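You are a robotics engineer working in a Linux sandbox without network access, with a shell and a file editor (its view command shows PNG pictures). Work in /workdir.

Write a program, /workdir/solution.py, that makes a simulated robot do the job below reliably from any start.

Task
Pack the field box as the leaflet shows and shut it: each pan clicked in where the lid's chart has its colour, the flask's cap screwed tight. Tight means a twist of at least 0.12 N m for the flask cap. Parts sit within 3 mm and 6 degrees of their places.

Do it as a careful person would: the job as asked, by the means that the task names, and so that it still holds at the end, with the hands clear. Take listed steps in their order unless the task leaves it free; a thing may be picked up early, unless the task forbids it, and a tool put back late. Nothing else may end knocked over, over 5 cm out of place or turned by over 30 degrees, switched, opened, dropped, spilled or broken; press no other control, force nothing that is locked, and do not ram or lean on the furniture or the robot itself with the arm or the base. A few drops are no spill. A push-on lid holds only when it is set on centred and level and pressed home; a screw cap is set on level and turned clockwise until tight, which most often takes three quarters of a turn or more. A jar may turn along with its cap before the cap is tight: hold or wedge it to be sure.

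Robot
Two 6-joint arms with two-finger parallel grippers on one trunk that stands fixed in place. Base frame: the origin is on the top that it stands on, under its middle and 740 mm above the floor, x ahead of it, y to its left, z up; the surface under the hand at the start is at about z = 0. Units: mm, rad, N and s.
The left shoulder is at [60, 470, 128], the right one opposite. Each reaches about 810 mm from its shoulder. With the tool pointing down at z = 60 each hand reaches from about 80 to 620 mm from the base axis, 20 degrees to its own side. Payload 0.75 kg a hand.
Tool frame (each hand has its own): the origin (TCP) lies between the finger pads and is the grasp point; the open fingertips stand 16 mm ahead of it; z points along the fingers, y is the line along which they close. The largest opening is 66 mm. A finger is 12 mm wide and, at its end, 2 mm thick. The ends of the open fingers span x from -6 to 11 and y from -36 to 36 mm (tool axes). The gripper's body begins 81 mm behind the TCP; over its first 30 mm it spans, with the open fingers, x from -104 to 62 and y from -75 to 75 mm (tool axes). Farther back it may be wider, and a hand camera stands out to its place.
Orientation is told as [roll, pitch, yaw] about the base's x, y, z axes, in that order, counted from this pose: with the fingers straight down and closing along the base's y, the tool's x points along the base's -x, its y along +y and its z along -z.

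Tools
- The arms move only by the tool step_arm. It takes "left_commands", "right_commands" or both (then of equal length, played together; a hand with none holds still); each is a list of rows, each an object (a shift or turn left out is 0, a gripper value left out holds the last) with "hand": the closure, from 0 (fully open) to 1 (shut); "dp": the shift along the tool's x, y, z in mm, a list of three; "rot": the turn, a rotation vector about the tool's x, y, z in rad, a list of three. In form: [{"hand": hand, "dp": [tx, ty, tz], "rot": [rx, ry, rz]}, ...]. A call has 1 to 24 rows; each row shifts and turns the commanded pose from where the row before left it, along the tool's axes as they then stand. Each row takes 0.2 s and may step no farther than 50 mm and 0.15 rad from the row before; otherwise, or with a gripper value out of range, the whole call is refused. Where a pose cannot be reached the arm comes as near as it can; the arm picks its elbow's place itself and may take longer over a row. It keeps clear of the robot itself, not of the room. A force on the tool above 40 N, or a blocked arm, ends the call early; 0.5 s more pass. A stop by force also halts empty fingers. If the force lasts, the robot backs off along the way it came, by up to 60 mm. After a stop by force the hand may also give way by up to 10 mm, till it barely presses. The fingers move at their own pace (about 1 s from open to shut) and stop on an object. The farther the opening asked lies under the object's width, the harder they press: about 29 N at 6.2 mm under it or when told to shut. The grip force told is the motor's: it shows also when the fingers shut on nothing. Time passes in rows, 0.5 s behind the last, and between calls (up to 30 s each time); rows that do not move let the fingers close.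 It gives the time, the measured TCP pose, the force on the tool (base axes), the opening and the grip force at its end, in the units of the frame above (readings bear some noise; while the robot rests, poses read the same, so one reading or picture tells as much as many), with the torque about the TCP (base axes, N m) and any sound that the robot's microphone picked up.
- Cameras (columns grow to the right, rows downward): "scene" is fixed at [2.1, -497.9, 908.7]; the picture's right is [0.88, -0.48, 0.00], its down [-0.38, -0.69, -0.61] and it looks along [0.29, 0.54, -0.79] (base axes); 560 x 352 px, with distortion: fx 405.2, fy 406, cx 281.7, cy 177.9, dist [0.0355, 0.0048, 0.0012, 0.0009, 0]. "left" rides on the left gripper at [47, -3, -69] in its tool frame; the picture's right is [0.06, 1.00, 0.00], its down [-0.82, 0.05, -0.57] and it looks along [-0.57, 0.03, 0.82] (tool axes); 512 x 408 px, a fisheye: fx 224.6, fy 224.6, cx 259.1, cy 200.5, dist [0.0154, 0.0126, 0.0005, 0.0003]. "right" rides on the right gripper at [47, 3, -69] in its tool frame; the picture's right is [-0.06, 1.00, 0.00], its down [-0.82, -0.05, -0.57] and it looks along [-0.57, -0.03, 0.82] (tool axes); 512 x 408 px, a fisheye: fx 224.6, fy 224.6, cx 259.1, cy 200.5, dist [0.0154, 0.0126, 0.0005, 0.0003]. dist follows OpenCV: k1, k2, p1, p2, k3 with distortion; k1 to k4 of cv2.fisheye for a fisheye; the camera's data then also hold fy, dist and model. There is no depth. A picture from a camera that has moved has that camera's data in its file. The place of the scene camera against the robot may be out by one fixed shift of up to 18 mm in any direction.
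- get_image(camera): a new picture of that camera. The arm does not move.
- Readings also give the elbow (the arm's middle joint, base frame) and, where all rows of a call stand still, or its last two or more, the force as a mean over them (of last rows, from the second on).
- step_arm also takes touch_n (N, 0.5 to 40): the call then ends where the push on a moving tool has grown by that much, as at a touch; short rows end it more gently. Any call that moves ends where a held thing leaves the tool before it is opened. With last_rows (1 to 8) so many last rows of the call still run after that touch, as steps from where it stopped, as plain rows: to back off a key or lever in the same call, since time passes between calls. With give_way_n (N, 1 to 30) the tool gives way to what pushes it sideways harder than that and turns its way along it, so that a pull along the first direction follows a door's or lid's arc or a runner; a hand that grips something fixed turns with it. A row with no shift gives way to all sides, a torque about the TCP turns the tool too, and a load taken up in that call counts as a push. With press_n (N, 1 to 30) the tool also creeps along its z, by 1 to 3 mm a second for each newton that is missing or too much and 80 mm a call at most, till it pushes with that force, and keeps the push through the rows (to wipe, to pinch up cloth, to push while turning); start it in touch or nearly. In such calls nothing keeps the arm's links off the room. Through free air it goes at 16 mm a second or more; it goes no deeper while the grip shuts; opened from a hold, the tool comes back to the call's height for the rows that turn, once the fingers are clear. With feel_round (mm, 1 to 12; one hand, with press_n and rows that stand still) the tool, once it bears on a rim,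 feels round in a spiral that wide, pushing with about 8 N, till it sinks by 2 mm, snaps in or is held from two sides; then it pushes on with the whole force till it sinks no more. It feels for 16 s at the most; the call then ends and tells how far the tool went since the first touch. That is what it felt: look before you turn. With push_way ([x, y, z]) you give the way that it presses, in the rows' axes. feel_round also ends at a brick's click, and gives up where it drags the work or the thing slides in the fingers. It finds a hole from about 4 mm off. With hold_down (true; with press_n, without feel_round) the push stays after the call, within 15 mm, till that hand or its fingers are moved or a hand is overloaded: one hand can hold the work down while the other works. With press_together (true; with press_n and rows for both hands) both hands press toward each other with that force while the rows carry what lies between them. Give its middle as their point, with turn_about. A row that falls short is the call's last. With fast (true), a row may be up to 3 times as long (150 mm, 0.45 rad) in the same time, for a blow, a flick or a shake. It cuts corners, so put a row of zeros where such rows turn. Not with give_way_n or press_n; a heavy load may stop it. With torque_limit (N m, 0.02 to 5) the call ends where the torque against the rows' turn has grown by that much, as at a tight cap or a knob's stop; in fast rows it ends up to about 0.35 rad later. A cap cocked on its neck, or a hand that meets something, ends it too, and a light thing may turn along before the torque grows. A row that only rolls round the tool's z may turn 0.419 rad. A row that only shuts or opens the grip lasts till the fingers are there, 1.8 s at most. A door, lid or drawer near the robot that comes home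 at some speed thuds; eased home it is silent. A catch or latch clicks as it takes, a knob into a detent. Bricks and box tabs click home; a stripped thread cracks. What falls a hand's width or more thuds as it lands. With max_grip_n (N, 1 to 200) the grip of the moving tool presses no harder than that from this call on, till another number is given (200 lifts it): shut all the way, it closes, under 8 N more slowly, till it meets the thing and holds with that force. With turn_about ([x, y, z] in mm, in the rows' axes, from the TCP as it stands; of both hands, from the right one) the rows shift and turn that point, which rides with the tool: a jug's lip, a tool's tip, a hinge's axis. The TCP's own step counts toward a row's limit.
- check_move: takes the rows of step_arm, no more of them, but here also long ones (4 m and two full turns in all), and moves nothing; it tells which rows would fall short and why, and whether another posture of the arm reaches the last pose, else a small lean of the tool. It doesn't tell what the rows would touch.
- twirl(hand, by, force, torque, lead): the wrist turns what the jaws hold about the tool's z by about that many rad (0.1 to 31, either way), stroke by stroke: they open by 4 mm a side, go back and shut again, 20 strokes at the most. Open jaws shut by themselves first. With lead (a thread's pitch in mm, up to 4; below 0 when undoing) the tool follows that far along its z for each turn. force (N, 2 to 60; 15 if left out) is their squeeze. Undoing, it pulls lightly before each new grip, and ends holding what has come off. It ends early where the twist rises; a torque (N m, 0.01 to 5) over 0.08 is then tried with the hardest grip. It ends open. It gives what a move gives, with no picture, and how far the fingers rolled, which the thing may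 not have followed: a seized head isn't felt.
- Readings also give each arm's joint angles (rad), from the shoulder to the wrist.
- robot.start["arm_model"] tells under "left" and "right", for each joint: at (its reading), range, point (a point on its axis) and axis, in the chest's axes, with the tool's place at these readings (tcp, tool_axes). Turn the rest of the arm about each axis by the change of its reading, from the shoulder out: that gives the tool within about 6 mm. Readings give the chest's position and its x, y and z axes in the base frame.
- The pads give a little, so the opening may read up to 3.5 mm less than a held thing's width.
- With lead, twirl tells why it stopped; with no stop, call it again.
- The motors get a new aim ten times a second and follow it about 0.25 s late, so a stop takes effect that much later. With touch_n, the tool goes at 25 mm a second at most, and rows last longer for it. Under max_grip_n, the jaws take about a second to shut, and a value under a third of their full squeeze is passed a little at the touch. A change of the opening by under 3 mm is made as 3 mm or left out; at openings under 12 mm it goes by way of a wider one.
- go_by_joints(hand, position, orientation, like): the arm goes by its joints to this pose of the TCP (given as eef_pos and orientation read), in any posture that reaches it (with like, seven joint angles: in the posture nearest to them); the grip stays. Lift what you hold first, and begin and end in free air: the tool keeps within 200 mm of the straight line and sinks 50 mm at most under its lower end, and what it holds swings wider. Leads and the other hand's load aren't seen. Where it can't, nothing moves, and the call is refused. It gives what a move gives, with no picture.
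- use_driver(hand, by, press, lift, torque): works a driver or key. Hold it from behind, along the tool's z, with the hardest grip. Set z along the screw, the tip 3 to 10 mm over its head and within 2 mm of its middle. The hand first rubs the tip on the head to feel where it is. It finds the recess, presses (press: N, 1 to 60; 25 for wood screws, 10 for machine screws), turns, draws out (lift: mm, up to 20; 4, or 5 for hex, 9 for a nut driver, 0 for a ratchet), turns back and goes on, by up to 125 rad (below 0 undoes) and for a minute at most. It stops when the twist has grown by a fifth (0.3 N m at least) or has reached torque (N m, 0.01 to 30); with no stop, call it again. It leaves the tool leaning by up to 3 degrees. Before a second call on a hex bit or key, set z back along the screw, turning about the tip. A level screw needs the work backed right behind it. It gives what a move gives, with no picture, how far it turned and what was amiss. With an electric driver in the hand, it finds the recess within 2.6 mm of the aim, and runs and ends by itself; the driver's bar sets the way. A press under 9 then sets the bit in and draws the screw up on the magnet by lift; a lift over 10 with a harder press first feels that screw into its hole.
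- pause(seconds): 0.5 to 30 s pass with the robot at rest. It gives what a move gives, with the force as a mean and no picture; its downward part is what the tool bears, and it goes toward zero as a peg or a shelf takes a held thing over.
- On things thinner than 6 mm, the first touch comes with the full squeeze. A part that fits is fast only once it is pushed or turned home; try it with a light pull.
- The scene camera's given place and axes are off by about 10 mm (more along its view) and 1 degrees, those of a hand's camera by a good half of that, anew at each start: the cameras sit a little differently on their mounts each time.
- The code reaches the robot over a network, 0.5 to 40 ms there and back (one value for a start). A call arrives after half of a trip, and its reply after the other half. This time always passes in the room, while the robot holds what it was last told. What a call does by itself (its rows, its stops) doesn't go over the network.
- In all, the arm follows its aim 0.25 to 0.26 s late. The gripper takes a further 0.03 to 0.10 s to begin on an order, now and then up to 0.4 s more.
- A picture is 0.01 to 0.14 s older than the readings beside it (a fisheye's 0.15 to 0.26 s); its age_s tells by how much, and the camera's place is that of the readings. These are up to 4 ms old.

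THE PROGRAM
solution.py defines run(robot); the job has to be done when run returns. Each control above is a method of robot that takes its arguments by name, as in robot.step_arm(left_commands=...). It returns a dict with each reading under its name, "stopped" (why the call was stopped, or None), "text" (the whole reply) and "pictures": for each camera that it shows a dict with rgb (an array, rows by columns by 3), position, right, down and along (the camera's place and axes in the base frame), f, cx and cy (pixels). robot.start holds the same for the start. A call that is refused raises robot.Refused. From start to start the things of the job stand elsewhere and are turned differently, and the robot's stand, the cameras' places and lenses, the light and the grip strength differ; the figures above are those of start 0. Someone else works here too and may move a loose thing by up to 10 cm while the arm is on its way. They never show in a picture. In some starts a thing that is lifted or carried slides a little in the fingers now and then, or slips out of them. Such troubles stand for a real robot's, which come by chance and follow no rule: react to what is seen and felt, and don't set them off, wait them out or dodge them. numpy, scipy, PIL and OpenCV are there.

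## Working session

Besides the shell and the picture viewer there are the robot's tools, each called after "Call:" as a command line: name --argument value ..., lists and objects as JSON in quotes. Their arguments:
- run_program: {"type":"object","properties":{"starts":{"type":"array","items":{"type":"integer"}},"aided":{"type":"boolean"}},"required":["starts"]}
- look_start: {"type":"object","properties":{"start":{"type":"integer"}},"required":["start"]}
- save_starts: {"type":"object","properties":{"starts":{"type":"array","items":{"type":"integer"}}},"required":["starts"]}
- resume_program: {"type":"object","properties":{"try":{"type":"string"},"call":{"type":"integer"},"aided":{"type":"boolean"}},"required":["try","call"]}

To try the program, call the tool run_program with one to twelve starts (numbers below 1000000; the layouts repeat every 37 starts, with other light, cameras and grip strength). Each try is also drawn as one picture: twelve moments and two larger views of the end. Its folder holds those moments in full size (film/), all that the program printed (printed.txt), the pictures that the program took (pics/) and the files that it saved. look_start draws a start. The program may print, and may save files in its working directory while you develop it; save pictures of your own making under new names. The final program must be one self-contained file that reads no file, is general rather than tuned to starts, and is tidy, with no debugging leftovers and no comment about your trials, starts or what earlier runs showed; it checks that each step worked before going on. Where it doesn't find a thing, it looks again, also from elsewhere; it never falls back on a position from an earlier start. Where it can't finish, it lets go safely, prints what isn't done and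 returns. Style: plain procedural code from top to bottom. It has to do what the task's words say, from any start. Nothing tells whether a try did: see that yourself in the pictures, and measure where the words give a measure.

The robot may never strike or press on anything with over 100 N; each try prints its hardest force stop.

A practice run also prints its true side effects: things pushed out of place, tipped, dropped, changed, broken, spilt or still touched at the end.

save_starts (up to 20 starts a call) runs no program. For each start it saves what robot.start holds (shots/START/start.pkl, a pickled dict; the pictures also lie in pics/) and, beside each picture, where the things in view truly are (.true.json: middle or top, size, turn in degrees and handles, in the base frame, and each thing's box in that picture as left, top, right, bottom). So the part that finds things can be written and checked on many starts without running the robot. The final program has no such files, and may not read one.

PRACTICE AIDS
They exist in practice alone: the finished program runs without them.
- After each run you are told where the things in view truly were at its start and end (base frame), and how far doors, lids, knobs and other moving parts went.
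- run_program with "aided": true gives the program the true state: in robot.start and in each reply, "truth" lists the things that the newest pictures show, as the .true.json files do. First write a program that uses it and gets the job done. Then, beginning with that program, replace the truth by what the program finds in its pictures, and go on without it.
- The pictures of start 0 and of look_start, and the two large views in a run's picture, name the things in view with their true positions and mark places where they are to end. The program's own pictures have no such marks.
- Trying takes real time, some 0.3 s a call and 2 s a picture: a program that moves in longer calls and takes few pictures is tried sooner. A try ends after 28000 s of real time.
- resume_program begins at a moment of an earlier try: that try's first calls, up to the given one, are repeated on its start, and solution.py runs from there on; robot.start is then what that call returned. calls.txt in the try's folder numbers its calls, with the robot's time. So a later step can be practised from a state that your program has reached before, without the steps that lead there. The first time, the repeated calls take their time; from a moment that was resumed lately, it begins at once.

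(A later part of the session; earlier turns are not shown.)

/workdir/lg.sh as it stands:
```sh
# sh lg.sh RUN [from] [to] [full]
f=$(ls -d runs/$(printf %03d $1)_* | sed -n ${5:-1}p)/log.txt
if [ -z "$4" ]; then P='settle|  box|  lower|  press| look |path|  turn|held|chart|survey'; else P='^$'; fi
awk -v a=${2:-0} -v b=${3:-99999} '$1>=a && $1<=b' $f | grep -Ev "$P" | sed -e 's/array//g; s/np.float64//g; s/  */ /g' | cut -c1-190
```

```bash
cd /workdir && sh lg.sh 48 110 160 full 4 | grep -v -E " box |held|settle" | cut -c1-140 | head -60; python3 - <<'E'
import glob,re
for d in sorted(glob.glob('/workdir/runs/04[4-8]_*')):
    L=open(d+'/log.txt').read().splitlines(); out=[]; pressed=0
    for i,l in enumerate(L):
        if 'heard: snap' in l:
            prev=[x for x in L[max(0,i-3):i] if ' press' in x or ' lower' in x]
            if prev:
                f=re.findall(r'\[([^\]]*)\]',prev[-1])[-1].split(); out.append(round(float(f[2])))
    print(d[14:],out)
E
```

```text
 110.2 TROUBLE lemon pan the lemon pan did not click in
 111.7 plan lemon pan 0.86 0.86 ('left', 3) [-0. -3.45 6.09 -2.13 -2.13 -0.19] None
 113.6 path 6 0.00 [20. 20.]
 122.8 look 14 left [274.44 105.95 52.07]
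 122.8 seen lemon pan 0.90 (([0.61, 2.31, 2.44]), (0.0)) ([303.0, 110.0, 13.0], 86.0, 0, [6.0, 20.0], ([-99.91, 40.45, 13. ]))
 126.0 closed 30.80 32.70
 128.0 look 15 left [273.24 107.19 54.96]
 129.6 look 16 left [274.47 106.1 52.34]
 131.9 look 17 left [305.56 106.59 18.06]
 131.9 hover [ 0.65 -0.31 7.26 0.14 0.66 -0.02] [ 0.15 -3.24 5.83] ([303.0, 110.0, 18.0], 85.0, 1, [11.0, 25.0], ([-98.91, 40.53, 18. ]))
 133.3 lower [ 1.34 -0.95 2.99 -0.16 0.13 0.02] [ 2.35 -3.42 0.05]
 134.4 lower [ 1.24 -0.44 1.66 0.04 0.39 0.13] [-0.67 1.12 2.73]
 135.6 lower [ 1.24 -0.44 1.66 0.51 -0.06 -0.28] [-1.25 1.76 4.45]
 136.7 lower [ 1.3 -0.48 1.65 0.63 0.04 -0.25] [-0.58 1.83 5.95]
 137.9 lower [ 1.22 -0.61 1.7 -0.5 -0.17 0.16] [ 3.87 -5.61 1.86]
 139.0 lower [ 1.2 -0.59 1.55 -0.56 0.18 0.11] [0.44 1.15 8.59]
 140.3 press [0. 0. 0. 0. 0. 0.] [ 0.46 1.04 16.74]
 141.7 step ['heard: snap'] None
 141.7 press [ 0.22 -0.05 -1.2 -0.12 -0.04 -0.13] [ 1.23 0.39 21.26]
 146.8 look 18 left [276.71 105.81 54.83]
 146.8 after lemon pan 1.00 [-0.02 0.16 0.63 -0.11 -0.12 0.94] ([304.0, 109.0, 12.0], 85.0, 0, [5.0, 18.0], ([-99.6, 38.8, 12. ]))
 146.8 ===== tangerine pan
 146.8 plan tangerine pan 0.18 0.18 ('left', 1) [-0. -3.5 6. 2.22 2.22 0. ] None
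 148.1 path 6 0.00 [20. 20.]
 152.1 look 19 left [302.52 278.49 55.51]
 152.1 seen tangerine pan 1.00 (([0.18, 0.01, 0.37]), (0.0)) ([300.0, 282.0, 11.0], -86.0, 0, [4.0, 17.0], ([-271.24, 16.74, 11. ]))
 155.5 closed 30.80 33.20
 157.5 path 6 0.00 [20. 20.]
 159.6 look 20 left [306.98 221.95 124.4 ]
 159.6 path 3 0.00 [20. 20.]
044_start17 [7, 13, 23, 18, 15, 17, 12, 10, 17, 26]
044_start2 [17, 19, 19, 21, 16, 14, 10, 15, 11, 17]
044_start27 [19, 14, 20, 14, 11, 15, 25, 8, 11, 20]
044_start4 [13, 19, 11, 12, 10, 21, 11, 7, 6, 13, 14]
045_start10 [19, 15, 11, 17, 19, 14, 17, 17, 16, 19]
045_start18 [22, 21]
045_start23 [8, 13, 16, 16, 25, 13, 12, 21, 10, 9]
045_start3 [16, 23, 15, 19, 15, 22, 2, 8, 12, 19]
045_start6 [12, 19, 10, 19, 10, 14, 24, 31, 24]
045_start8 [11, 26, 12, 18, 26, 13, 16, 9, 15, 19]
046_start12 [18, 13, 28, 23, 10, 13, 18, 19, 15, 9]
046_start14 [12, 14, 10, 23, 10, 17, 21, 20, 10, 6]
046_start18 [13, 14, 22, 21, 19, 16, 15, 7, 15, 13]
046_start5 [20, 17, 17, 12, 10, 14, 7, 11, 21, 18]
047_start16 [8, 19, 12, 12, 17, 9, 9, 17, 8, 18]
047_start19 [13, 22, 16, 18, 17, 13, 18, 13, 21, 14]
047_start20 [16, 11, 13, 15, 9, 18, 20, 14, 16, 16]
047_start21 [14, 8, 13, 19, 23, 6, 11, 16, 13, 9]
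047_start22 [19, 18, 21, 17, 14, 10, 7, 10, 17]
048_start11 [13, 7, 9, 16, 13, 15, 9, 9, 14, 20]
048_start13 [23, 13, 16, 21, 13, 14, 16, 16, 11, 13]
048_start26 [26, 9, 1, 18, 12, 19, 17, 18, 11, 16]
048_start31 [17, 13, 12, 19, 18, 19, 14, 15, 27, 16]
048_start32 [19, 16, 11, 18, 21, 17, 13, 17, 17, 14]
```

```bash
cd /workdir && sh fin.sh && wc -l solution.py && grep -n -i -E "note\(|truth|DEG\b|#dev|trial|start [0-9]|debug|open\(|pickle|imwrite" solution.py | head -20; python3 -c "import ast;ast.parse(open('solution.py').read());print('ok')"; cat fin.sh; cat tmp/ends.py
```

```text
2128 solution.py
ok
# final build: no dev lines, no devlog
cat src/[a-h]_*.py | grep -v '#dev$' > solution.py
import sys,glob
from PIL import Image
ims=[Image.open(f).crop((0,600,640,1000)).resize((480,300)) for f in sorted(glob.glob('runs/%03d_*/film.png'%int(sys.argv[1])))]
o=Image.new('RGB',(480*3,300*((len(ims)+2)//3)))
for i,m in enumerate(ims): o.paste(m,(480*(i%3),300*(i//3)))
o.save('tmp/o.png')
```

```bash
cd /workdir && sed -n 1,420p solution.py
```

```text
"""Pack the field box as its leaflet shows and shut it.

Lengths are in mm and angles in rad. A pose is a 4x4 matrix. The box's frame has
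its origin on the table under the box's middle, x to the right as seen from the
front and y toward the hinge. A part's frame has its origin under the part's
middle and x along its length.
"""
import contextlib
import functools
import itertools
import operator

import cv2
import numpy as np
from scipy.ndimage import gaussian_filter1d, map_coordinates
from scipy.optimize import linear_sum_assignment
from scipy.spatial.transform import Rotation

inv = np.linalg.inv
norm = np.linalg.norm
first = operator.itemgetter(0)
PI = np.pi
HANDS = ("left", "right")

# Everything that the program learns while it runs.
W = {}


class Trouble(Exception):
    """A step did not work."""


class Defeat(Exception):
    """A step did not work in any of its tries."""


# ---------------------------------------------------------------- geometry

def rot_x(a):
    c, s = np.cos(a), np.sin(a)
    return np.array([[1, 0, 0], [0, c, -s], [0, s, c]])


def rot_y(a):
    c, s = np.cos(a), np.sin(a)
    return np.array([[c, 0, s], [0, 1, 0], [-s, 0, c]])


def rot_z(a):
    c, s = np.cos(a), np.sin(a)
    return np.array([[c, -s, 0], [s, c, 0], [0, 0, 1]])


def pose(R=None, t=(0, 0, 0)):
    T = np.eye(4)
    if R is not None:
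        T[:3, :3] = R
    T[:3, 3] = t
    return T


def flat(x, y, yaw, z=0.0):
    return pose(rot_z(yaw), (x, y, z))


def turn_of(R):
    return Rotation.from_matrix(R).as_rotvec()


def turned(v):
    return cv2.Rodrigues(np.asarray(v, float))[0]


def from_vector(x):
    return pose(turned(x[3:6]), x[:3])


def to_vector(T):
    return np.r_[T[:3, 3], turn_of(T[:3, :3])]


def apply(T, points):
    return np.asarray(points, float) @ T[:3, :3].T + T[:3, 3]


def shifted(T, d):
    return pose(T[:3, :3], T[:3, 3] + d)


def raised(T, dz):
    return shifted(T, np.array([0, 0, dz]))


def yaw_of(T):
    return np.arctan2(T[1, 0], T[0, 0])


def wrap(a, period=2 * PI):
    return (a + period / 2) % period - period / 2


def unit(v):
    return v / (norm(v, axis=-1, keepdims=True) + 1e-12)


def solve(residuals, x, prior, scale, rounds=4):
    """Robust Gauss-Newton fit. `prior` holds the spreads of x about zero.

    Returns x and its information matrix without the prior.
    """
    x = np.array(x, float)
    prior = np.asarray(prior, float)
    for _ in range(rounds):
        r = residuals(x)
        J = np.stack([(residuals(x + d) - r) / d.sum() for d in np.diag(prior * 1e-4)], 1)
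        weight = 1 / (scale ** 2 + r ** 2)
        info = J.T @ (J * weight[:, None])
        x -= np.linalg.solve(info + np.diag(prior ** -2), J.T @ (r * weight) + x / prior ** 2)
    return x, info


# -------------------------------------------------------------- kinematics

SHOULDER = {"left": np.array([60, 470, 127.9]), "right": np.array([60, -470, 127.9])}
DOWN = np.diag([-1.0, 1, -1])
UPPER_ARM, CRANK = np.hypot(59.55, 300), np.arctan2(59.55, 300)
FOREARM, WRIST_TO_TCP, TCP_TO_TIP = 300.0, 199.7, 16.0
TIP = pose(t=(0, 0, TCP_TO_TIP))
JOINT_LOW = np.array([-2.9, -1.7, 0.36, -2.6, 0.25, -2.9])
JOINT_HIGH = np.array([2.9, 1.18, 3.0, 2.6, 2.1, 2.9])


def arm_points(shoulder, q):
    """The elbow, the wrist and the pose of the fingertips' middle."""
    R = rot_z(q[0]) @ rot_y(q[1])
    elbow = shoulder + R @ [59.55, 0, 300]
    R = R @ rot_y(q[2])
    wrist = elbow + R[:, 2] * FOREARM
    R = R @ rot_z(q[3]) @ rot_y(q[4]) @ rot_z(q[5])
    return elbow, wrist, pose(R, wrist + R[:, 2] * (WRIST_TO_TCP + TCP_TO_TIP))


def forward(shoulder, q):
    return arm_points(shoulder, q)[2]


def backward(shoulder, T):
    """The joint angles, elbow up, that put the fingertips at T."""
    w = T[:3, 3] - (WRIST_TO_TCP + TCP_TO_TIP) * T[:3, 2] - shoulder
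    swing = np.arctan2(w[1], w[0])
    cosine = (w @ w - UPPER_ARM ** 2 - FOREARM ** 2) / (2 * UPPER_ARM * FOREARM)
    bend = np.arccos(np.clip(cosine, -1, 1))
    lean = np.arctan2(np.hypot(w[0], w[1]), w[2]) - np.arctan2(
        FOREARM * np.sin(bend), UPPER_ARM + FOREARM * np.cos(bend))
    M = (rot_z(swing) @ rot_y(lean + bend)).T @ T[:3, :3]
    return np.array([swing, lean - CRANK, bend + CRANK, np.arctan2(M[1, 2], M[0, 2]),
                     np.arccos(np.clip(M[2, 2], -1, 1)), np.arctan2(M[2, 1], -M[2, 0])])


def read_pose(hand, reply):
    R = Rotation.from_euler("xyz", reply[hand + "_orientation"]).as_matrix() @ DOWN
    return pose(R, reply[hand + "_eef_pos"]) @ TIP


def read_joints(hand, reply):
    return backward(SHOULDER[hand], read_pose(hand, reply))


# W["state"] holds what the pictures have taught: for each arm its true joint angles
# minus their readings and the shift of its shoulder, then the box's x, y and yaw.
ARM_SPREAD = [0.025, 0.02, 0.025, 0.05, 0.04, 0.05, 6, 6, 2]


def offsets(hand, state=None):
    return (W["state"] if state is None else state)[9 * HANDS.index(hand):][:6]


def shoulder_of(hand, state=None):
    return SHOULDER[hand] + (W["state"] if state is None else state)[9 * HANDS.index(hand) + 6:][:3]


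def box_pose(state=None):
    return flat(*(W["state"] if state is None else state)[18:])


def pose_at(hand, q):
    return forward(shoulder_of(hand), q)


def joints_for(hand, T):
    return backward(shoulder_of(hand), T)


def joints(hand):
    return read_joints(hand, W["reply"]) + offsets(hand)


def tips(hand):
    return pose_at(hand, joints(hand))


# ----------------------------------------------------------------- cameras

def project(lens, points):
    """Pixels of points given in a fisheye camera's frame."""
    k = lens["dist"]
    x, y, z = points[..., 0], points[..., 1], points[..., 2]
    r = np.hypot(x, y) + 1e-9
    a = np.arctan2(r, z)
    s = a * a
    gain = a * (1 + s * (k[0] + s * (k[1] + s * (k[2] + s * k[3])))) / r
    return np.stack([lens["cx"] + lens["f"] * gain * x, lens["cy"] + lens["fy"] * gain * y], -1)


def sample(image, pixels):
    """Bilinear samples of a float image at an array of pixels."""
    at = [pixels[..., 1], pixels[..., 0]]
    if image.ndim == 2:
        return map_coordinates(image, at, order=1, mode="nearest")
    return np.stack([sample(image[..., c], pixels) for c in range(image.shape[2])], -1)


def along(a, b, count):
    """Marks spread over a line. A mark is a point and the line's direction there."""
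    a, b = np.array(a, float), np.array(b, float)
    points = a + (b - a) * ((np.arange(count) + 0.5) / count)[:, None]
    return np.c_[points, np.tile(unit(b - a), (count, 1))]


def outline(x0, x1, y0, y1, z, spacing, corner=2.0):
    """Marks on a level rectangle, anticlockwise."""
    marks = []
    corners = np.array([[x0, y0, z], [x1, y0, z], [x1, y1, z], [x0, y1, z]], float)
    for a, b in zip(corners, np.roll(corners, -1, 0)):
        inset = corner * unit(b - a)
        marks.append(along(a + inset, b - inset, max(2, int(norm(b - a) / spacing))))
    return np.vstack(marks)


def ring(x, y, z, radius, count):
    """Marks on a level circle, anticlockwise."""
    a = np.arange(count) * 2 * PI / count
    return np.c_[x + radius * np.cos(a), y + radius * np.sin(a), 0 * a + z, -np.sin(a), np.cos(a), 0 * a]


def silhouette(points, eye, spacing=3.0):
    """Marks on the outline that a convex body shows to the eye, anticlockwise."""
    axis = unit(points.mean(0) - eye)
    right = unit(np.cross(axis, np.eye(3)[abs(axis).argmin()]))
    seen = (points - eye) @ np.c_[right, np.cross(axis, right), axis]
    hull = points[cv2.convexHull((seen[:, :2] / seen[:, 2:]).astype(np.float32),
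                                 clockwise=True, returnPoints=False)[:, 0]]
    edges = np.roll(hull, -1, 0) - hull
    ends = np.cumsum(norm(edges, axis=1))
    way = np.arange(spacing / 2, ends[-1], spacing)
    k = np.searchsorted(ends, way)
    return np.c_[hull[k] + edges[k] - unit(edges[k]) * (ends[k] - way)[:, None], unit(edges[k])]


def moved(T, marks):
    return np.c_[apply(T, marks[:, :3]), marks[:, 3:] @ T[:3, :3].T]


def line_pixels(lens, marks):
    """Pixels of marks given in the camera's frame, and the normals to their right."""
    pixels = project(lens, marks[:, :3])
    d = unit(project(lens, marks[:, :3] + 0.3 * marks[:, 3:]) - pixels)
    return pixels, np.c_[-d[:, 1], d[:, 0]]


def line_errors(lens, marks, found):
    pixels, normals = line_pixels(lens, marks)
    return ((found - pixels) * normals).sum(1)


def trace(lens, image, marks, reach, ridge=False):
    """Looks up to `reach` mm to either side of each mark for a bright ridge or a rising edge.

    Returns the pixels found and their contrast.
    """
    pixels, normals = line_pixels(lens, marks)
    scale = lens["f"] / norm(marks[:, :3], axis=1, keepdims=True)
    across, lengthwise = normals * scale, normals[:, ::-1] * [1, -1] * scale
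    steps = np.arange(-reach - 4, reach + 4.01, 0.2)
    line = pixels[:, None] + steps[None, :, None] * across[:, None]
    profile = np.mean([sample(image, line + s * lengthwise[:, None]) for s in (-2, -1, 0, 1, 2)], 0)
    sigma = 5 * max(1.1 if ridge else 0.4, 1 / np.median(scale))
    if ridge:
        response = -gaussian_filter1d(profile - profile.mean(1, keepdims=True), sigma, order=2) * sigma ** 2
    else:
        response = gaussian_filter1d(profile, sigma, order=1) * sigma
    before, middle, after = response[:, :-2], response[:, 1:-1], response[:, 2:]
    peak = (middle >= before) & (middle > after) & (abs(steps[1:-1]) <= reach)
    k = np.where(peak, middle, -np.inf).argmax(1)
    a, b, c = (r[np.arange(len(k)), k] for r in (before, middle, after))
    offset = steps[k + 1] + 0.1 * np.clip((a - c) / (a - 2 * b + c - 1e-9), -1, 1)
    return pixels + offset[:, None] * across, np.where(peak.any(1), b, 0)


# -------------------------------------------------------------- the things

def grid(x0, x1, y0, y1, z0=0, z1=0, spacing=1.0):
    """Points that fill a block."""
    axes = [np.linspace(a, b, int(np.ceil((b - a) / spacing)) + 1) for a, b in ((x0, x1), (y0, y1), (z0, z1))]
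    return np.stack(np.meshgrid(*axes), -1).reshape(-1, 3)


def rounded_block(length, width, height, radius):
    ball = unit(grid(-1, 1, -1, 1, -1, 1, 0.7)) * radius
    corners = np.array(list(itertools.product((-1, 1), repeat=3))) * (np.array([length, width, height]) / 2 - radius)
    return (corners[:, None] + ball).reshape(-1, 3) + [0, 0, height / 2]


def rod(sections, z):
    """A round body along x, from (x, radius) sections."""
    return np.vstack([ring(0, 0, x, radius, 24)[:, [2, 0, 1]] + [0, 0, z] for x, radius in sections])


def blob(length, width, x=0.0, gap=2.0):
    """A pattern: points inside a rectangle, and points round it."""
    around = grid(-length / 2 - gap - 5, length / 2 + gap + 5, -width / 2 - gap - 5, width / 2 + gap + 5)
    around = around[(abs(around[:, :2]) > [length / 2 + gap, width / 2 + gap]).any(1)]
    return grid(1 - length / 2, length / 2 - 1, 1 - width / 2, width / 2 - 1) + [x, 0, 0], around + [x, 0, 0]


def lines(marks):
    """Points all along the lines that marks stand for."""
    return np.vstack([marks[:, :3] + k * marks[:, 3:] for k in range(-4, 5)])


def sides(a, b, count):
    """Marks on a line and on its mirror image across the x axis."""
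    mirror = np.array([1, -1, 1])
    return np.vstack([along(a, b, count), along(mirror * b, mirror * a, count)])


def tube_ring(x, width, height):
    """Marks round the tube, which lies with its cap a little up."""
    points = apply(pose(rot_y(-0.12), (0, 0, 6.2)), ring(0, 0, 0, 1, 24)[:, [2, 0, 1]] * [0, width, height] + [x, 0, 0])
    return np.c_[points, unit(np.roll(points, -1, 0) - np.roll(points, 1, 0))]


def rib_marks():
    """The middle lines of the ribs round the box's sockets."""
    marks = []
    edges = np.array([-112.8, -86.7, -59.7, -32.7, -5.7, 20.4])
    for near, far in ((22.6, 57.7), (-27.7, 7.4)):
        marks += [along((x, near + 3, 7), (x, far - 3, 7), 4) for x in edges]
        marks += [along((a + 3, y, 7), (b - 3, y, 7), 3) for a, b in zip(edges, edges[1:]) for y in (near, far)]
    for socket in ((42.9, 69.2, -13.4, 65.6, 8.5), (84.1, 124.4, -28.5, 3.9, 8.5),
                   (62.9, 107.1, -65.3, -43.3, 8.3), (81.1, 127.9, 18.9, 65.7, 11)):
        marks.append(outline(*socket, 8, 3))
    return np.vstack(marks)


BACKWARD = np.array([1, 1, 1, -1, -1, -1])
RIBS = rib_marks()
WALL_FEET = outline(-130.3, 130.3, -70, 70, 5, 10, 4) * BACKWARD
WELL_RIMS = np.vstack([outline(-65, 65, -25, 25, 11, 6, 3)] + [along((x, -22, 11), (x, 22, 11), 8) for x in (-22, 22)])
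WELL_WALLS = np.vstack([outline(x - 18.5, x + 18.5, -22.5, 22.5, 11, 6, 3) for x in (-44, 0, 44)])
WELL_ENDS = np.vstack([along((x + 20 * s, -21 * s, 11), (x + 20 * s, 21 * s, 11), 7)
                       for x in (-44, 0, 44) for s in (1, -1)])
TUBE = [tube_ring(*size) for size in ((-28, 10.65, 2.4), (5.9, 8.8, 5.8), (13.8, 7.85, 5.9),
                                      (22.6, 6.6, 6.6), (22.6, 5.5, 5.5), (35.5, 5.5, 5.5))]
FLOOR, TRAY_FLOOR, LID_OPEN = 5.0, 4.0, np.radians(107.4)
TRAY_HALF = np.array([134, 124])
PAN_SOCKETS = [flat(-100.2 + 27 * i, y, PI / 2, FLOOR) for y in (40.15, -10.15) for i in range(5)]
CHART = np.array([[-88.4 + 44.2 * i, y, 27.1] for y in (-101.35, -48.75) for i in range(5)])
PATCHES = np.vstack([outline(x - 15.45, x + 15.45, y - 19.45, y + 19.45, z, 7) for x, y, z in CHART]) * BACKWARD
LID_DEPTH, REST_HEIGHT, CLEAR_OF_RIBS = 31.0, 8.5, 10.0
# The cap's height on the flask when it is set on and when it is tight, and its thread.
CAP_ON, CAP_DOWN, PITCH = 22.5, 18.0, 3.0

# A colour is a hue in degrees with the ranges of its saturation and of its brightness against white.
BLACK, WHITE = (None, (0, 0.17), (0, 0.52)), (None, (0, 0.17), (0.7, 9))
PAINTS = {"lemon": (55, (0.3, 1), (0.7, 9)), "tangerine": (20, (0.45, 1), (0.88, 9)),
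          "vermilion": (0, (0.46, 1), (0.6, 9)), "opera": (-30, (0.25, 1), (0.6, 9)),
          "mauve": (-89, (0.28, 1), (0.3, 9)), "azure": (-132, (0.35, 1), (0.4, 9)),
          "lagoon": (-177, (0.42, 1), (0.4, 9)), "leaf green": (116, (0.33, 1), (0.3, 9)),
          "earth brown": (19, (0.25, 1), (0.25, 0.88)), "black": BLACK}
TRAY_RIM = (-135, (0.15, 1), (0.15, 1.1))

# size: length, width, height.  turns: in how many ways round it is the same.
# colour, pattern, level: what it is searched by, and at what height.  trim: further colours and patterns.
# body: a convex body of that colour.  edges, ridges: lines on it.  These are fitted.
# repeats: shifts and turns by which these nearly meet themselves.
# badge: points of another colour, which tell it from its likes and the one end from the other.
# grips: (axis along which the fingers close, place along x, opening, cost).
# askew: further grips, with the angle by which they turn the part as they close.
# hold: the height of the fingertips above its bottom.  squeeze: the grip force.
# gauge: how far under and over its width the opening may read when it is held.
# seat: its place in the box.  entry: how far above its seat it meets the box.
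# clear: the height above which the fingertips miss the ribs round its seat.
# tolerances: how far off its seat it may be let go, at the first look and after each correction.
PARTS = {name + " pan": dict(
    size=(32, 22, 13), turns=2, colour=colour, pattern=blob(29, 19), level=13,
    body=grid(-14.65, 14.65, -9.63, 9.63, 13, 13, 99),
    grips=[(0, 0, 32, 0), (1, 0, 22, 3), (1, 9, 22, 7), (1, -9, 22, 7)],
    askew=[(1, place, 22, 10, skew) for place in (6, -6) for skew in (0.4, -0.4)],
    hold=6.0, squeeze=200, seat=None, entry=3.0, tolerances=[1.6]) for name, colour in PAINTS.items()}
PANS = list(PARTS)
PARTS.update({
    "flask": dict(
        size=(42, 42, 27), turns=4, colour=(-152, (0.25, 0.6), (0.2, 9)), pattern=blob(42, 42, gap=5), level=13,
        body=rounded_block(41.5, 41.5, 18, 2), edges=ring(0, 0, 27, 12.5, 24), grips=[(0, 0, 42, 0), (1, 0, 42, 0)],
        hold=9.0, squeeze=200, seat=flat(104.5, 42.3, 0, FLOOR), entry=6.5, clear=13.0),
    "cap": dict(
        size=(36, 36, 11), turns=12, colour=BLACK, pattern=blob(30, 30, gap=6), level=8,
        body=np.vstack([ring(0, 0, z, 17.85, 48)[:, :3] for z in (0, 11)]), grips=[(0, 0, 36, 0)],
        hold=3.5, squeeze=200, seat=None, entry=8.5, tolerances=[4]),
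    "sponge": dict(
        size=(36, 28, 22), turns=2, colour=(45, (0.3, 1), (0.3, 9)), pattern=blob(36, 28, gap=6), level=13,
        body=rounded_block(35.3, 27.3, 22.5, 3), grips=[(0, 0, 36, 0), (1, 0, 28, 0)],
        hold=9.0, squeeze=8, gauge=(12, 1.5), seat=flat(104.25, -12.3, 0, FLOOR), entry=5.0),
    "tube": dict(
        size=(72, 22, 16), turns=1, colour=(-147, (0.1, 0.5), (0.15, 0.65)), level=11,
        pattern=(grid(7, 12, -5, 5), np.vstack([grid(-26, 1, -7, 7), grid(17, 22, -5, 5)])),
        trim=[(WHITE, (grid(-25, 2, -6, 6), np.vstack([grid(7, 12, -5, 5), grid(26, 34, -3, 3)]))),
              (BLACK, (grid(26, 34, -3, 3),
                       np.vstack([grid(-25, 2, -6, 6), grid(25, 35, 9, 14), grid(25, 35, -14, -9)])))],
```

Call:
run_program --starts '[70,72,73,38,40]'

```text
start 70: the program ran to its end; ended at 1042 s after 737 calls; force stops 0; side effects: none; picture: runs/049_start70/film.png
truly, at the start (base frame, mm): field box middle [252.0, 27.0, 16.0], turned -87.0 degrees; white gouache tube middle [384.0, 227.0, 12.0], turned -87.0 degrees; water flask middle [344.0, -185.0, 18.0], turned -88.0 degrees; pocket sponge middle [348.0, -335.0, 15.0], turned -83.0 degrees; pink eraser middle [384.0, 282.0, 12.0], turned 0.0 degrees; pocket brush middle [175.0, -264.0, 18.0], turned -88.0 degrees; mixing insert middle [251.0, -262.0, 10.0], turned -88.0 degrees; lemon pan middle [125.0, 227.0, 7.0], turned 94.0 degrees; tangerine pan middle [300.0, 282.0, 11.0], turned -86.0 degrees; vermilion pan middle [187.0, 282.0, 11.0], turned 179.0 degrees; opera pan middle [384.0, 338.0, 11.0], turned -96.0 degrees; mauve pan middle [300.0, 394.0, 11.0], turned -84.0 degrees; azure pan middle [300.0, 226.0, 11.0], turned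 -89.0 degrees; lagoon pan middle [216.0, 394.0, 11.0], turned -94.0 degrees; leaf green pan middle [300.0, 338.0, 11.0], turned -82.0 degrees; earth brown pan middle [384.0, 394.0, 11.0], turned -87.0 degrees
truly, at the end (base frame, mm): field box middle [253.0, 27.0, 16.0], turned -86.0 degrees; white gouache tube middle [285.0, -27.0, 13.0], turned -86.0 degrees; water flask middle [302.0, -74.0, 19.0], turned -88.0 degrees; pocket sponge middle [248.0, -78.0, 16.0], turned -87.0 degrees; pink eraser middle [204.0, -62.0, 13.0], turned -86.0 degrees; pocket brush middle [198.0, 69.0, 15.0], turned -86.0 degrees; mixing insert middle [266.0, 74.0, 24.0], turned -86.0 degrees; lemon pan middle [287.0, 129.0, 12.0], turned 94.0 degrees; tangerine pan middle [288.0, 102.0, 12.0], turned -86.0 degrees; vermilion pan middle [290.0, 75.0, 12.0], turned 93.0 degrees; opera pan middle [292.0, 48.0, 12.0], turned -86.0 degrees; mauve pan middle [294.0, 21.0, 12.0], turned -87.0 degrees; azure pan middle [237.0, 126.0, 12.0], turned -86.0 degrees; lagoon pan middle [238.0, 99.0, 12.0], turned -86.0 degrees; leaf green pan middle [240.0, 72.0, 12.0], turned -86.0 degrees; earth brown pan middle [242.0, 45.0, 12.0], turned -86.0 degrees
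insert: the insert slipped out of the fingers
The box is packed and shut.

start 72: the program ran to its end; ended at 1042 s after 748 calls; force stops 1, the hardest at 42 N; side effects: none; picture: runs/049_start72/film.png
truly, at the start (base frame, mm): field box middle [310.0, 82.0, 16.0], turned -82.0 degrees; white gouache tube middle [429.0, 286.0, 12.0], turned -86.0 degrees; water flask middle [392.0, -138.0, 18.0], turned -91.0 degrees; pocket sponge middle [389.0, -288.0, 15.0], turned -86.0 degrees; pink eraser middle [428.0, 342.0, 12.0], turned 1.0 degrees; pocket brush middle [220.0, -210.0, 18.0], turned -91.0 degrees; mixing insert middle [296.0, -211.0, 10.0], turned -91.0 degrees; lemon pan middle [168.0, 306.0, 7.0], turned -129.0 degrees; tangerine pan middle [344.0, 340.0, 11.0], turned -85.0 degrees; vermilion pan middle [248.0, 369.0, 11.0], turned 26.0 degrees; opera pan middle [427.0, 398.0, 11.0], turned -95.0 degrees; mauve pan middle [342.0, 452.0, 11.0], turned -83.0 degrees; azure pan middle [345.0, 284.0, 11.0], turned -88.0 degrees; lagoon pan middle [258.0, 451.0, 11.0], turned -93.0 degrees; leaf green pan middle [343.0, 396.0, 11.0], turned -81.0 degrees; earth brown pan middle [426.0, 454.0, 11.0], turned -86.0 degrees
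truly, at the end (base frame, mm): field box middle [316.0, 84.0, 16.0], turned -80.0 degrees; white gouache tube middle [354.0, 33.0, 13.0], turned -79.0 degrees; water flask middle [377.0, -11.0, 19.0], turned -81.0 degrees; pocket sponge middle [324.0, -21.0, 16.0], turned -80.0 degrees; pink eraser middle [278.0, -11.0, 13.0], turned -80.0 degrees; pocket brush middle [257.0, 119.0, 15.0], turned -80.0 degrees; mixing insert middle [323.0, 132.0, 24.0], turned -79.0 degrees; lemon pan middle [338.0, 189.0, 12.0], turned -79.0 degrees; tangerine pan middle [343.0, 163.0, 12.0], turned -80.0 degrees; vermilion pan middle [347.0, 136.0, 12.0], turned -80.0 degrees; opera pan middle [352.0, 110.0, 12.0], turned -79.0 degrees; mauve pan middle [357.0, 83.0, 12.0], turned -80.0 degrees; azure pan middle [289.0, 180.0, 12.0], turned -79.0 degrees; lagoon pan middle [293.0, 154.0, 12.0], turned -80.0 degrees; leaf green pan middle [298.0, 127.0, 12.0], turned -80.0 degrees; earth brown pan middle [303.0, 100.0, 12.0], turned -80.0 degrees
black pan: the black pan did not click in
The box is packed and shut.

start 73: the program ran to its end; ended at 974 s after 738 calls; force stops 0; side effects: none; picture: runs/049_start73/film.png
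truly, at the start (base frame, mm): field box middle [270.0, 31.0, 16.0], turned -92.0 degrees; white gouache tube middle [384.0, 227.0, 12.0], turned -87.0 degrees; water flask middle [376.0, -187.0, 18.0], turned -92.0 degrees; pocket sponge middle [370.0, -337.0, 15.0], turned -87.0 degrees; pink eraser middle [384.0, 282.0, 12.0], turned 0.0 degrees; pocket brush middle [203.0, -255.0, 18.0], turned -92.0 degrees; mixing insert middle [278.0, -258.0, 10.0], turned -92.0 degrees; lemon pan middle [124.0, 215.0, 7.0], turned 167.0 degrees; tangerine pan middle [300.0, 282.0, 11.0], turned -86.0 degrees; vermilion pan middle [108.0, 327.0, 7.0], turned -60.0 degrees; opera pan middle [384.0, 338.0, 11.0], turned -96.0 degrees; mauve pan middle [300.0, 394.0, 11.0], turned -84.0 degrees; azure pan middle [300.0, 226.0, 11.0], turned -89.0 degrees; lagoon pan middle [216.0, 394.0, 11.0], turned -94.0 degrees; leaf green pan middle [300.0, 338.0, 11.0], turned -82.0 degrees; earth brown pan middle [384.0, 394.0, 11.0], turned -87.0 degrees
truly, at the end (base frame, mm): field box middle [273.0, 30.0, 16.0], turned -92.0 degrees; white gouache tube middle [297.0, -27.0, 13.0], turned -93.0 degrees; water flask middle [311.0, -75.0, 19.0], turned 177.0 degrees; pocket sponge middle [257.0, -73.0, 16.0], turned -92.0 degrees; pink eraser middle [215.0, -51.0, 13.0], turned -93.0 degrees; pocket brush middle [224.0, 78.0, 16.0], turned -93.0 degrees; mixing insert middle [289.0, 76.0, 24.0], turned -93.0 degrees; lemon pan middle [318.0, 129.0, 12.0], turned -92.0 degrees; tangerine pan middle [316.0, 102.0, 12.0], turned -92.0 degrees; vermilion pan middle [315.0, 75.0, 12.0], turned -92.0 degrees; opera pan middle [314.0, 48.0, 12.0], turned -92.0 degrees; mauve pan middle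 [313.0, 21.0, 12.0], turned -92.0 degrees; azure pan middle [268.0, 131.0, 12.0], turned -92.0 degrees; lagoon pan middle [266.0, 104.0, 12.0], turned -92.0 degrees; leaf green pan middle [265.0, 77.0, 12.0], turned -92.0 degrees; earth brown pan middle [264.0, 50.0, 12.0], turned -93.0 degrees
The box is packed and shut.

start 38: the program ran to its end; ended at 1052 s after 730 calls; force stops 0; side effects: none; picture: runs/049_start38/film.png
truly, at the start (base frame, mm): field box middle [294.0, 74.0, 16.0], turned -175.0 degrees; white gouache tube middle [384.0, 227.0, 12.0], turned -87.0 degrees; water flask middle [331.0, -164.0, 18.0], turned -86.0 degrees; pocket sponge middle [340.0, -314.0, 15.0], turned -81.0 degrees; pink eraser middle [384.0, 282.0, 12.0], turned 0.0 degrees; pocket brush middle [165.0, -250.0, 18.0], turned -86.0 degrees; mixing insert middle [241.0, -245.0, 10.0], turned -86.0 degrees; lemon pan middle [182.0, 238.0, 11.0], turned 171.0 degrees; tangerine pan middle [300.0, 282.0, 11.0], turned -86.0 degrees; vermilion pan middle [121.0, 309.0, 7.0], turned 50.0 degrees; opera pan middle [384.0, 338.0, 11.0], turned -96.0 degrees; mauve pan middle [300.0, 394.0, 11.0], turned -84.0 degrees; azure pan middle [300.0, 226.0, 11.0], turned -89.0 degrees; lagoon pan middle [216.0, 394.0, 11.0], turned -94.0 degrees; leaf green pan middle [300.0, 338.0, 11.0], turned -82.0 degrees; earth brown pan middle [384.0, 394.0, 11.0], turned -87.0 degrees
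truly, at the end (base frame, mm): field box middle [296.0, 75.0, 16.0], turned -175.0 degrees; white gouache tube middle [242.0, 45.0, 13.0], turned -176.0 degrees; water flask middle [196.0, 25.0, 19.0], turned 3.0 degrees; pocket sponge middle [192.0, 80.0, 16.0], turned 5.0 degrees; pink eraser middle [208.0, 123.0, 13.0], turned 5.0 degrees; pocket brush middle [335.0, 130.0, 16.0], turned -175.0 degrees; mixing insert middle [343.0, 63.0, 24.0], turned -176.0 degrees; lemon pan middle [399.0, 43.0, 12.0], turned -175.0 degrees; tangerine pan middle [372.0, 41.0, 12.0], turned -176.0 degrees; vermilion pan middle [345.0, 39.0, 12.0], turned 4.0 degrees; opera pan middle [319.0, 37.0, 12.0], turned -175.0 degrees; mauve pan middle [292.0, 35.0, 12.0], turned -176.0 degrees; azure pan middle [395.0, 93.0, 12.0], turned -176.0 degrees; lagoon pan middle [368.0, 91.0, 12.0], turned -176.0 degrees; leaf green pan middle [342.0, 89.0, 12.0], turned -175.0 degrees; earth brown pan middle [315.0, 87.0, 12.0], turned -175.0 degrees
tube: the tube slipped out of the fingers
The box is packed and shut.

start 40: the program ran to its end; ended at 1081 s after 714 calls; force stops 0; side effects: none; picture: runs/049_start40/film.png
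truly, at the start (base frame, mm): field box middle [271.0, 19.0, 16.0], turned -12.0 degrees; white gouache tube middle [384.0, 227.0, 12.0], turned -87.0 degrees; water flask middle [375.0, -194.0, 18.0], turned -87.0 degrees; pocket sponge middle [383.0, -344.0, 15.0], turned -82.0 degrees; pink eraser middle [384.0, 282.0, 12.0], turned 0.0 degrees; pocket brush middle [209.0, -278.0, 18.0], turned -87.0 degrees; mixing insert middle [284.0, -274.0, 10.0], turned -87.0 degrees; lemon pan middle [103.0, 297.0, 7.0], turned -150.0 degrees; tangerine pan middle [300.0, 282.0, 11.0], turned -86.0 degrees; vermilion pan middle [223.0, 295.0, 11.0], turned -81.0 degrees; opera pan middle [384.0, 338.0, 11.0], turned -96.0 degrees; mauve pan middle [300.0, 394.0, 11.0], turned -84.0 degrees; azure pan middle [300.0, 226.0, 11.0], turned -89.0 degrees; lagoon pan middle [216.0, 394.0, 11.0], turned -94.0 degrees; leaf green pan middle [300.0, 338.0, 11.0], turned -82.0 degrees; earth brown pan middle [384.0, 394.0, 11.0], turned -87.0 degrees
truly, at the end (base frame, mm): field box middle [272.0, 21.0, 16.0], turned -11.0 degrees; white gouache tube middle [333.0, 38.0, 13.0], turned -11.0 degrees; water flask middle [382.0, 43.0, 19.0], turned -102.0 degrees; pocket sponge middle [373.0, -9.0, 16.0], turned -11.0 degrees; pink eraser middle [345.0, -48.0, 13.0], turned -11.0 degrees; pocket brush middle [219.0, -21.0, 15.0], turned -11.0 degrees; mixing insert middle [230.0, 44.0, 24.0], turned -11.0 degrees; lemon pan middle [182.0, 79.0, 12.0], turned -11.0 degrees; tangerine pan middle [208.0, 74.0, 12.0], turned 169.0 degrees; vermilion pan middle [235.0, 69.0, 12.0], turned 169.0 degrees; opera pan middle [261.0, 64.0, 12.0], turned 169.0 degrees; mauve pan middle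 [288.0, 59.0, 12.0], turned 169.0 degrees; azure pan middle [172.0, 30.0, 12.0], turned 169.0 degrees; lagoon pan middle [199.0, 25.0, 12.0], turned 170.0 degrees; leaf green pan middle [225.0, 20.0, 12.0], turned 169.0 degrees; earth brown pan middle [252.0, 15.0, 12.0], turned 169.0 degrees
The box is packed and shut.
```

```bash
cd /workdir && ls runs | tail -8 && ls runs/049_start70 && python3 tmp/ends.py 49 && cat res.py | head -50; for d in runs/049_*; do echo $d; cat $d/printed.txt | tail -5; done
```

```text
048_start26
048_start31
048_start32
049_start38
049_start40
049_start70
049_start72
049_start73
calls.txt
film
film.png
pics
printed.txt
solution.py
# usage: python3 res.py RUN VIEW  -> writes state.py (W as saved with that view) and prints the call number
import sys,glob,pickle,base64,zlib
run,n=int(sys.argv[1]),int(sys.argv[2])
dr=sorted(glob.glob('runs/%03d_*'%run))[int(sys.argv[3]) if len(sys.argv)>3 else 0]; d=pickle.load(open(f'{dr}/V_{n}.pkl','rb'))
w={k:v for k,v in d['W'].items() if k!='truth'}
open('state.py','w').write("\nimport base64, zlib\ndef restore(robot):\n    W.update(pickle.loads(zlib.decompress(base64.b64decode(%r))))\n    W.update(robot=robot, reply=robot.start)\n    for h in HANDS: W[h].setdefault(\"shy\", 0)\n"%base64.b64encode(zlib.compress(pickle.dumps(w))))
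calls=[l.split() for l in open(dr+'/calls.txt')]
t=d['r']['time']
c=[l for l in calls if l[-1]=='step_arm' or l[-1] in('go_by_joints','pause','twirl')]
c=[l for l in c if abs(float(l[1])-t)<0.051]
print(dr, 'call', c[-1][0] if c else None, 'time', t)
runs/049_start38
tube: the tube slipped out of the fingers
The box is packed and shut.
runs/049_start40
The box is packed and shut.
runs/049_start70
insert: the insert slipped out of the fingers
The box is packed and shut.
runs/049_start72
black pan: the black pan did not click in
The box is packed and shut.
runs/049_start73
The box is packed and shut.
```

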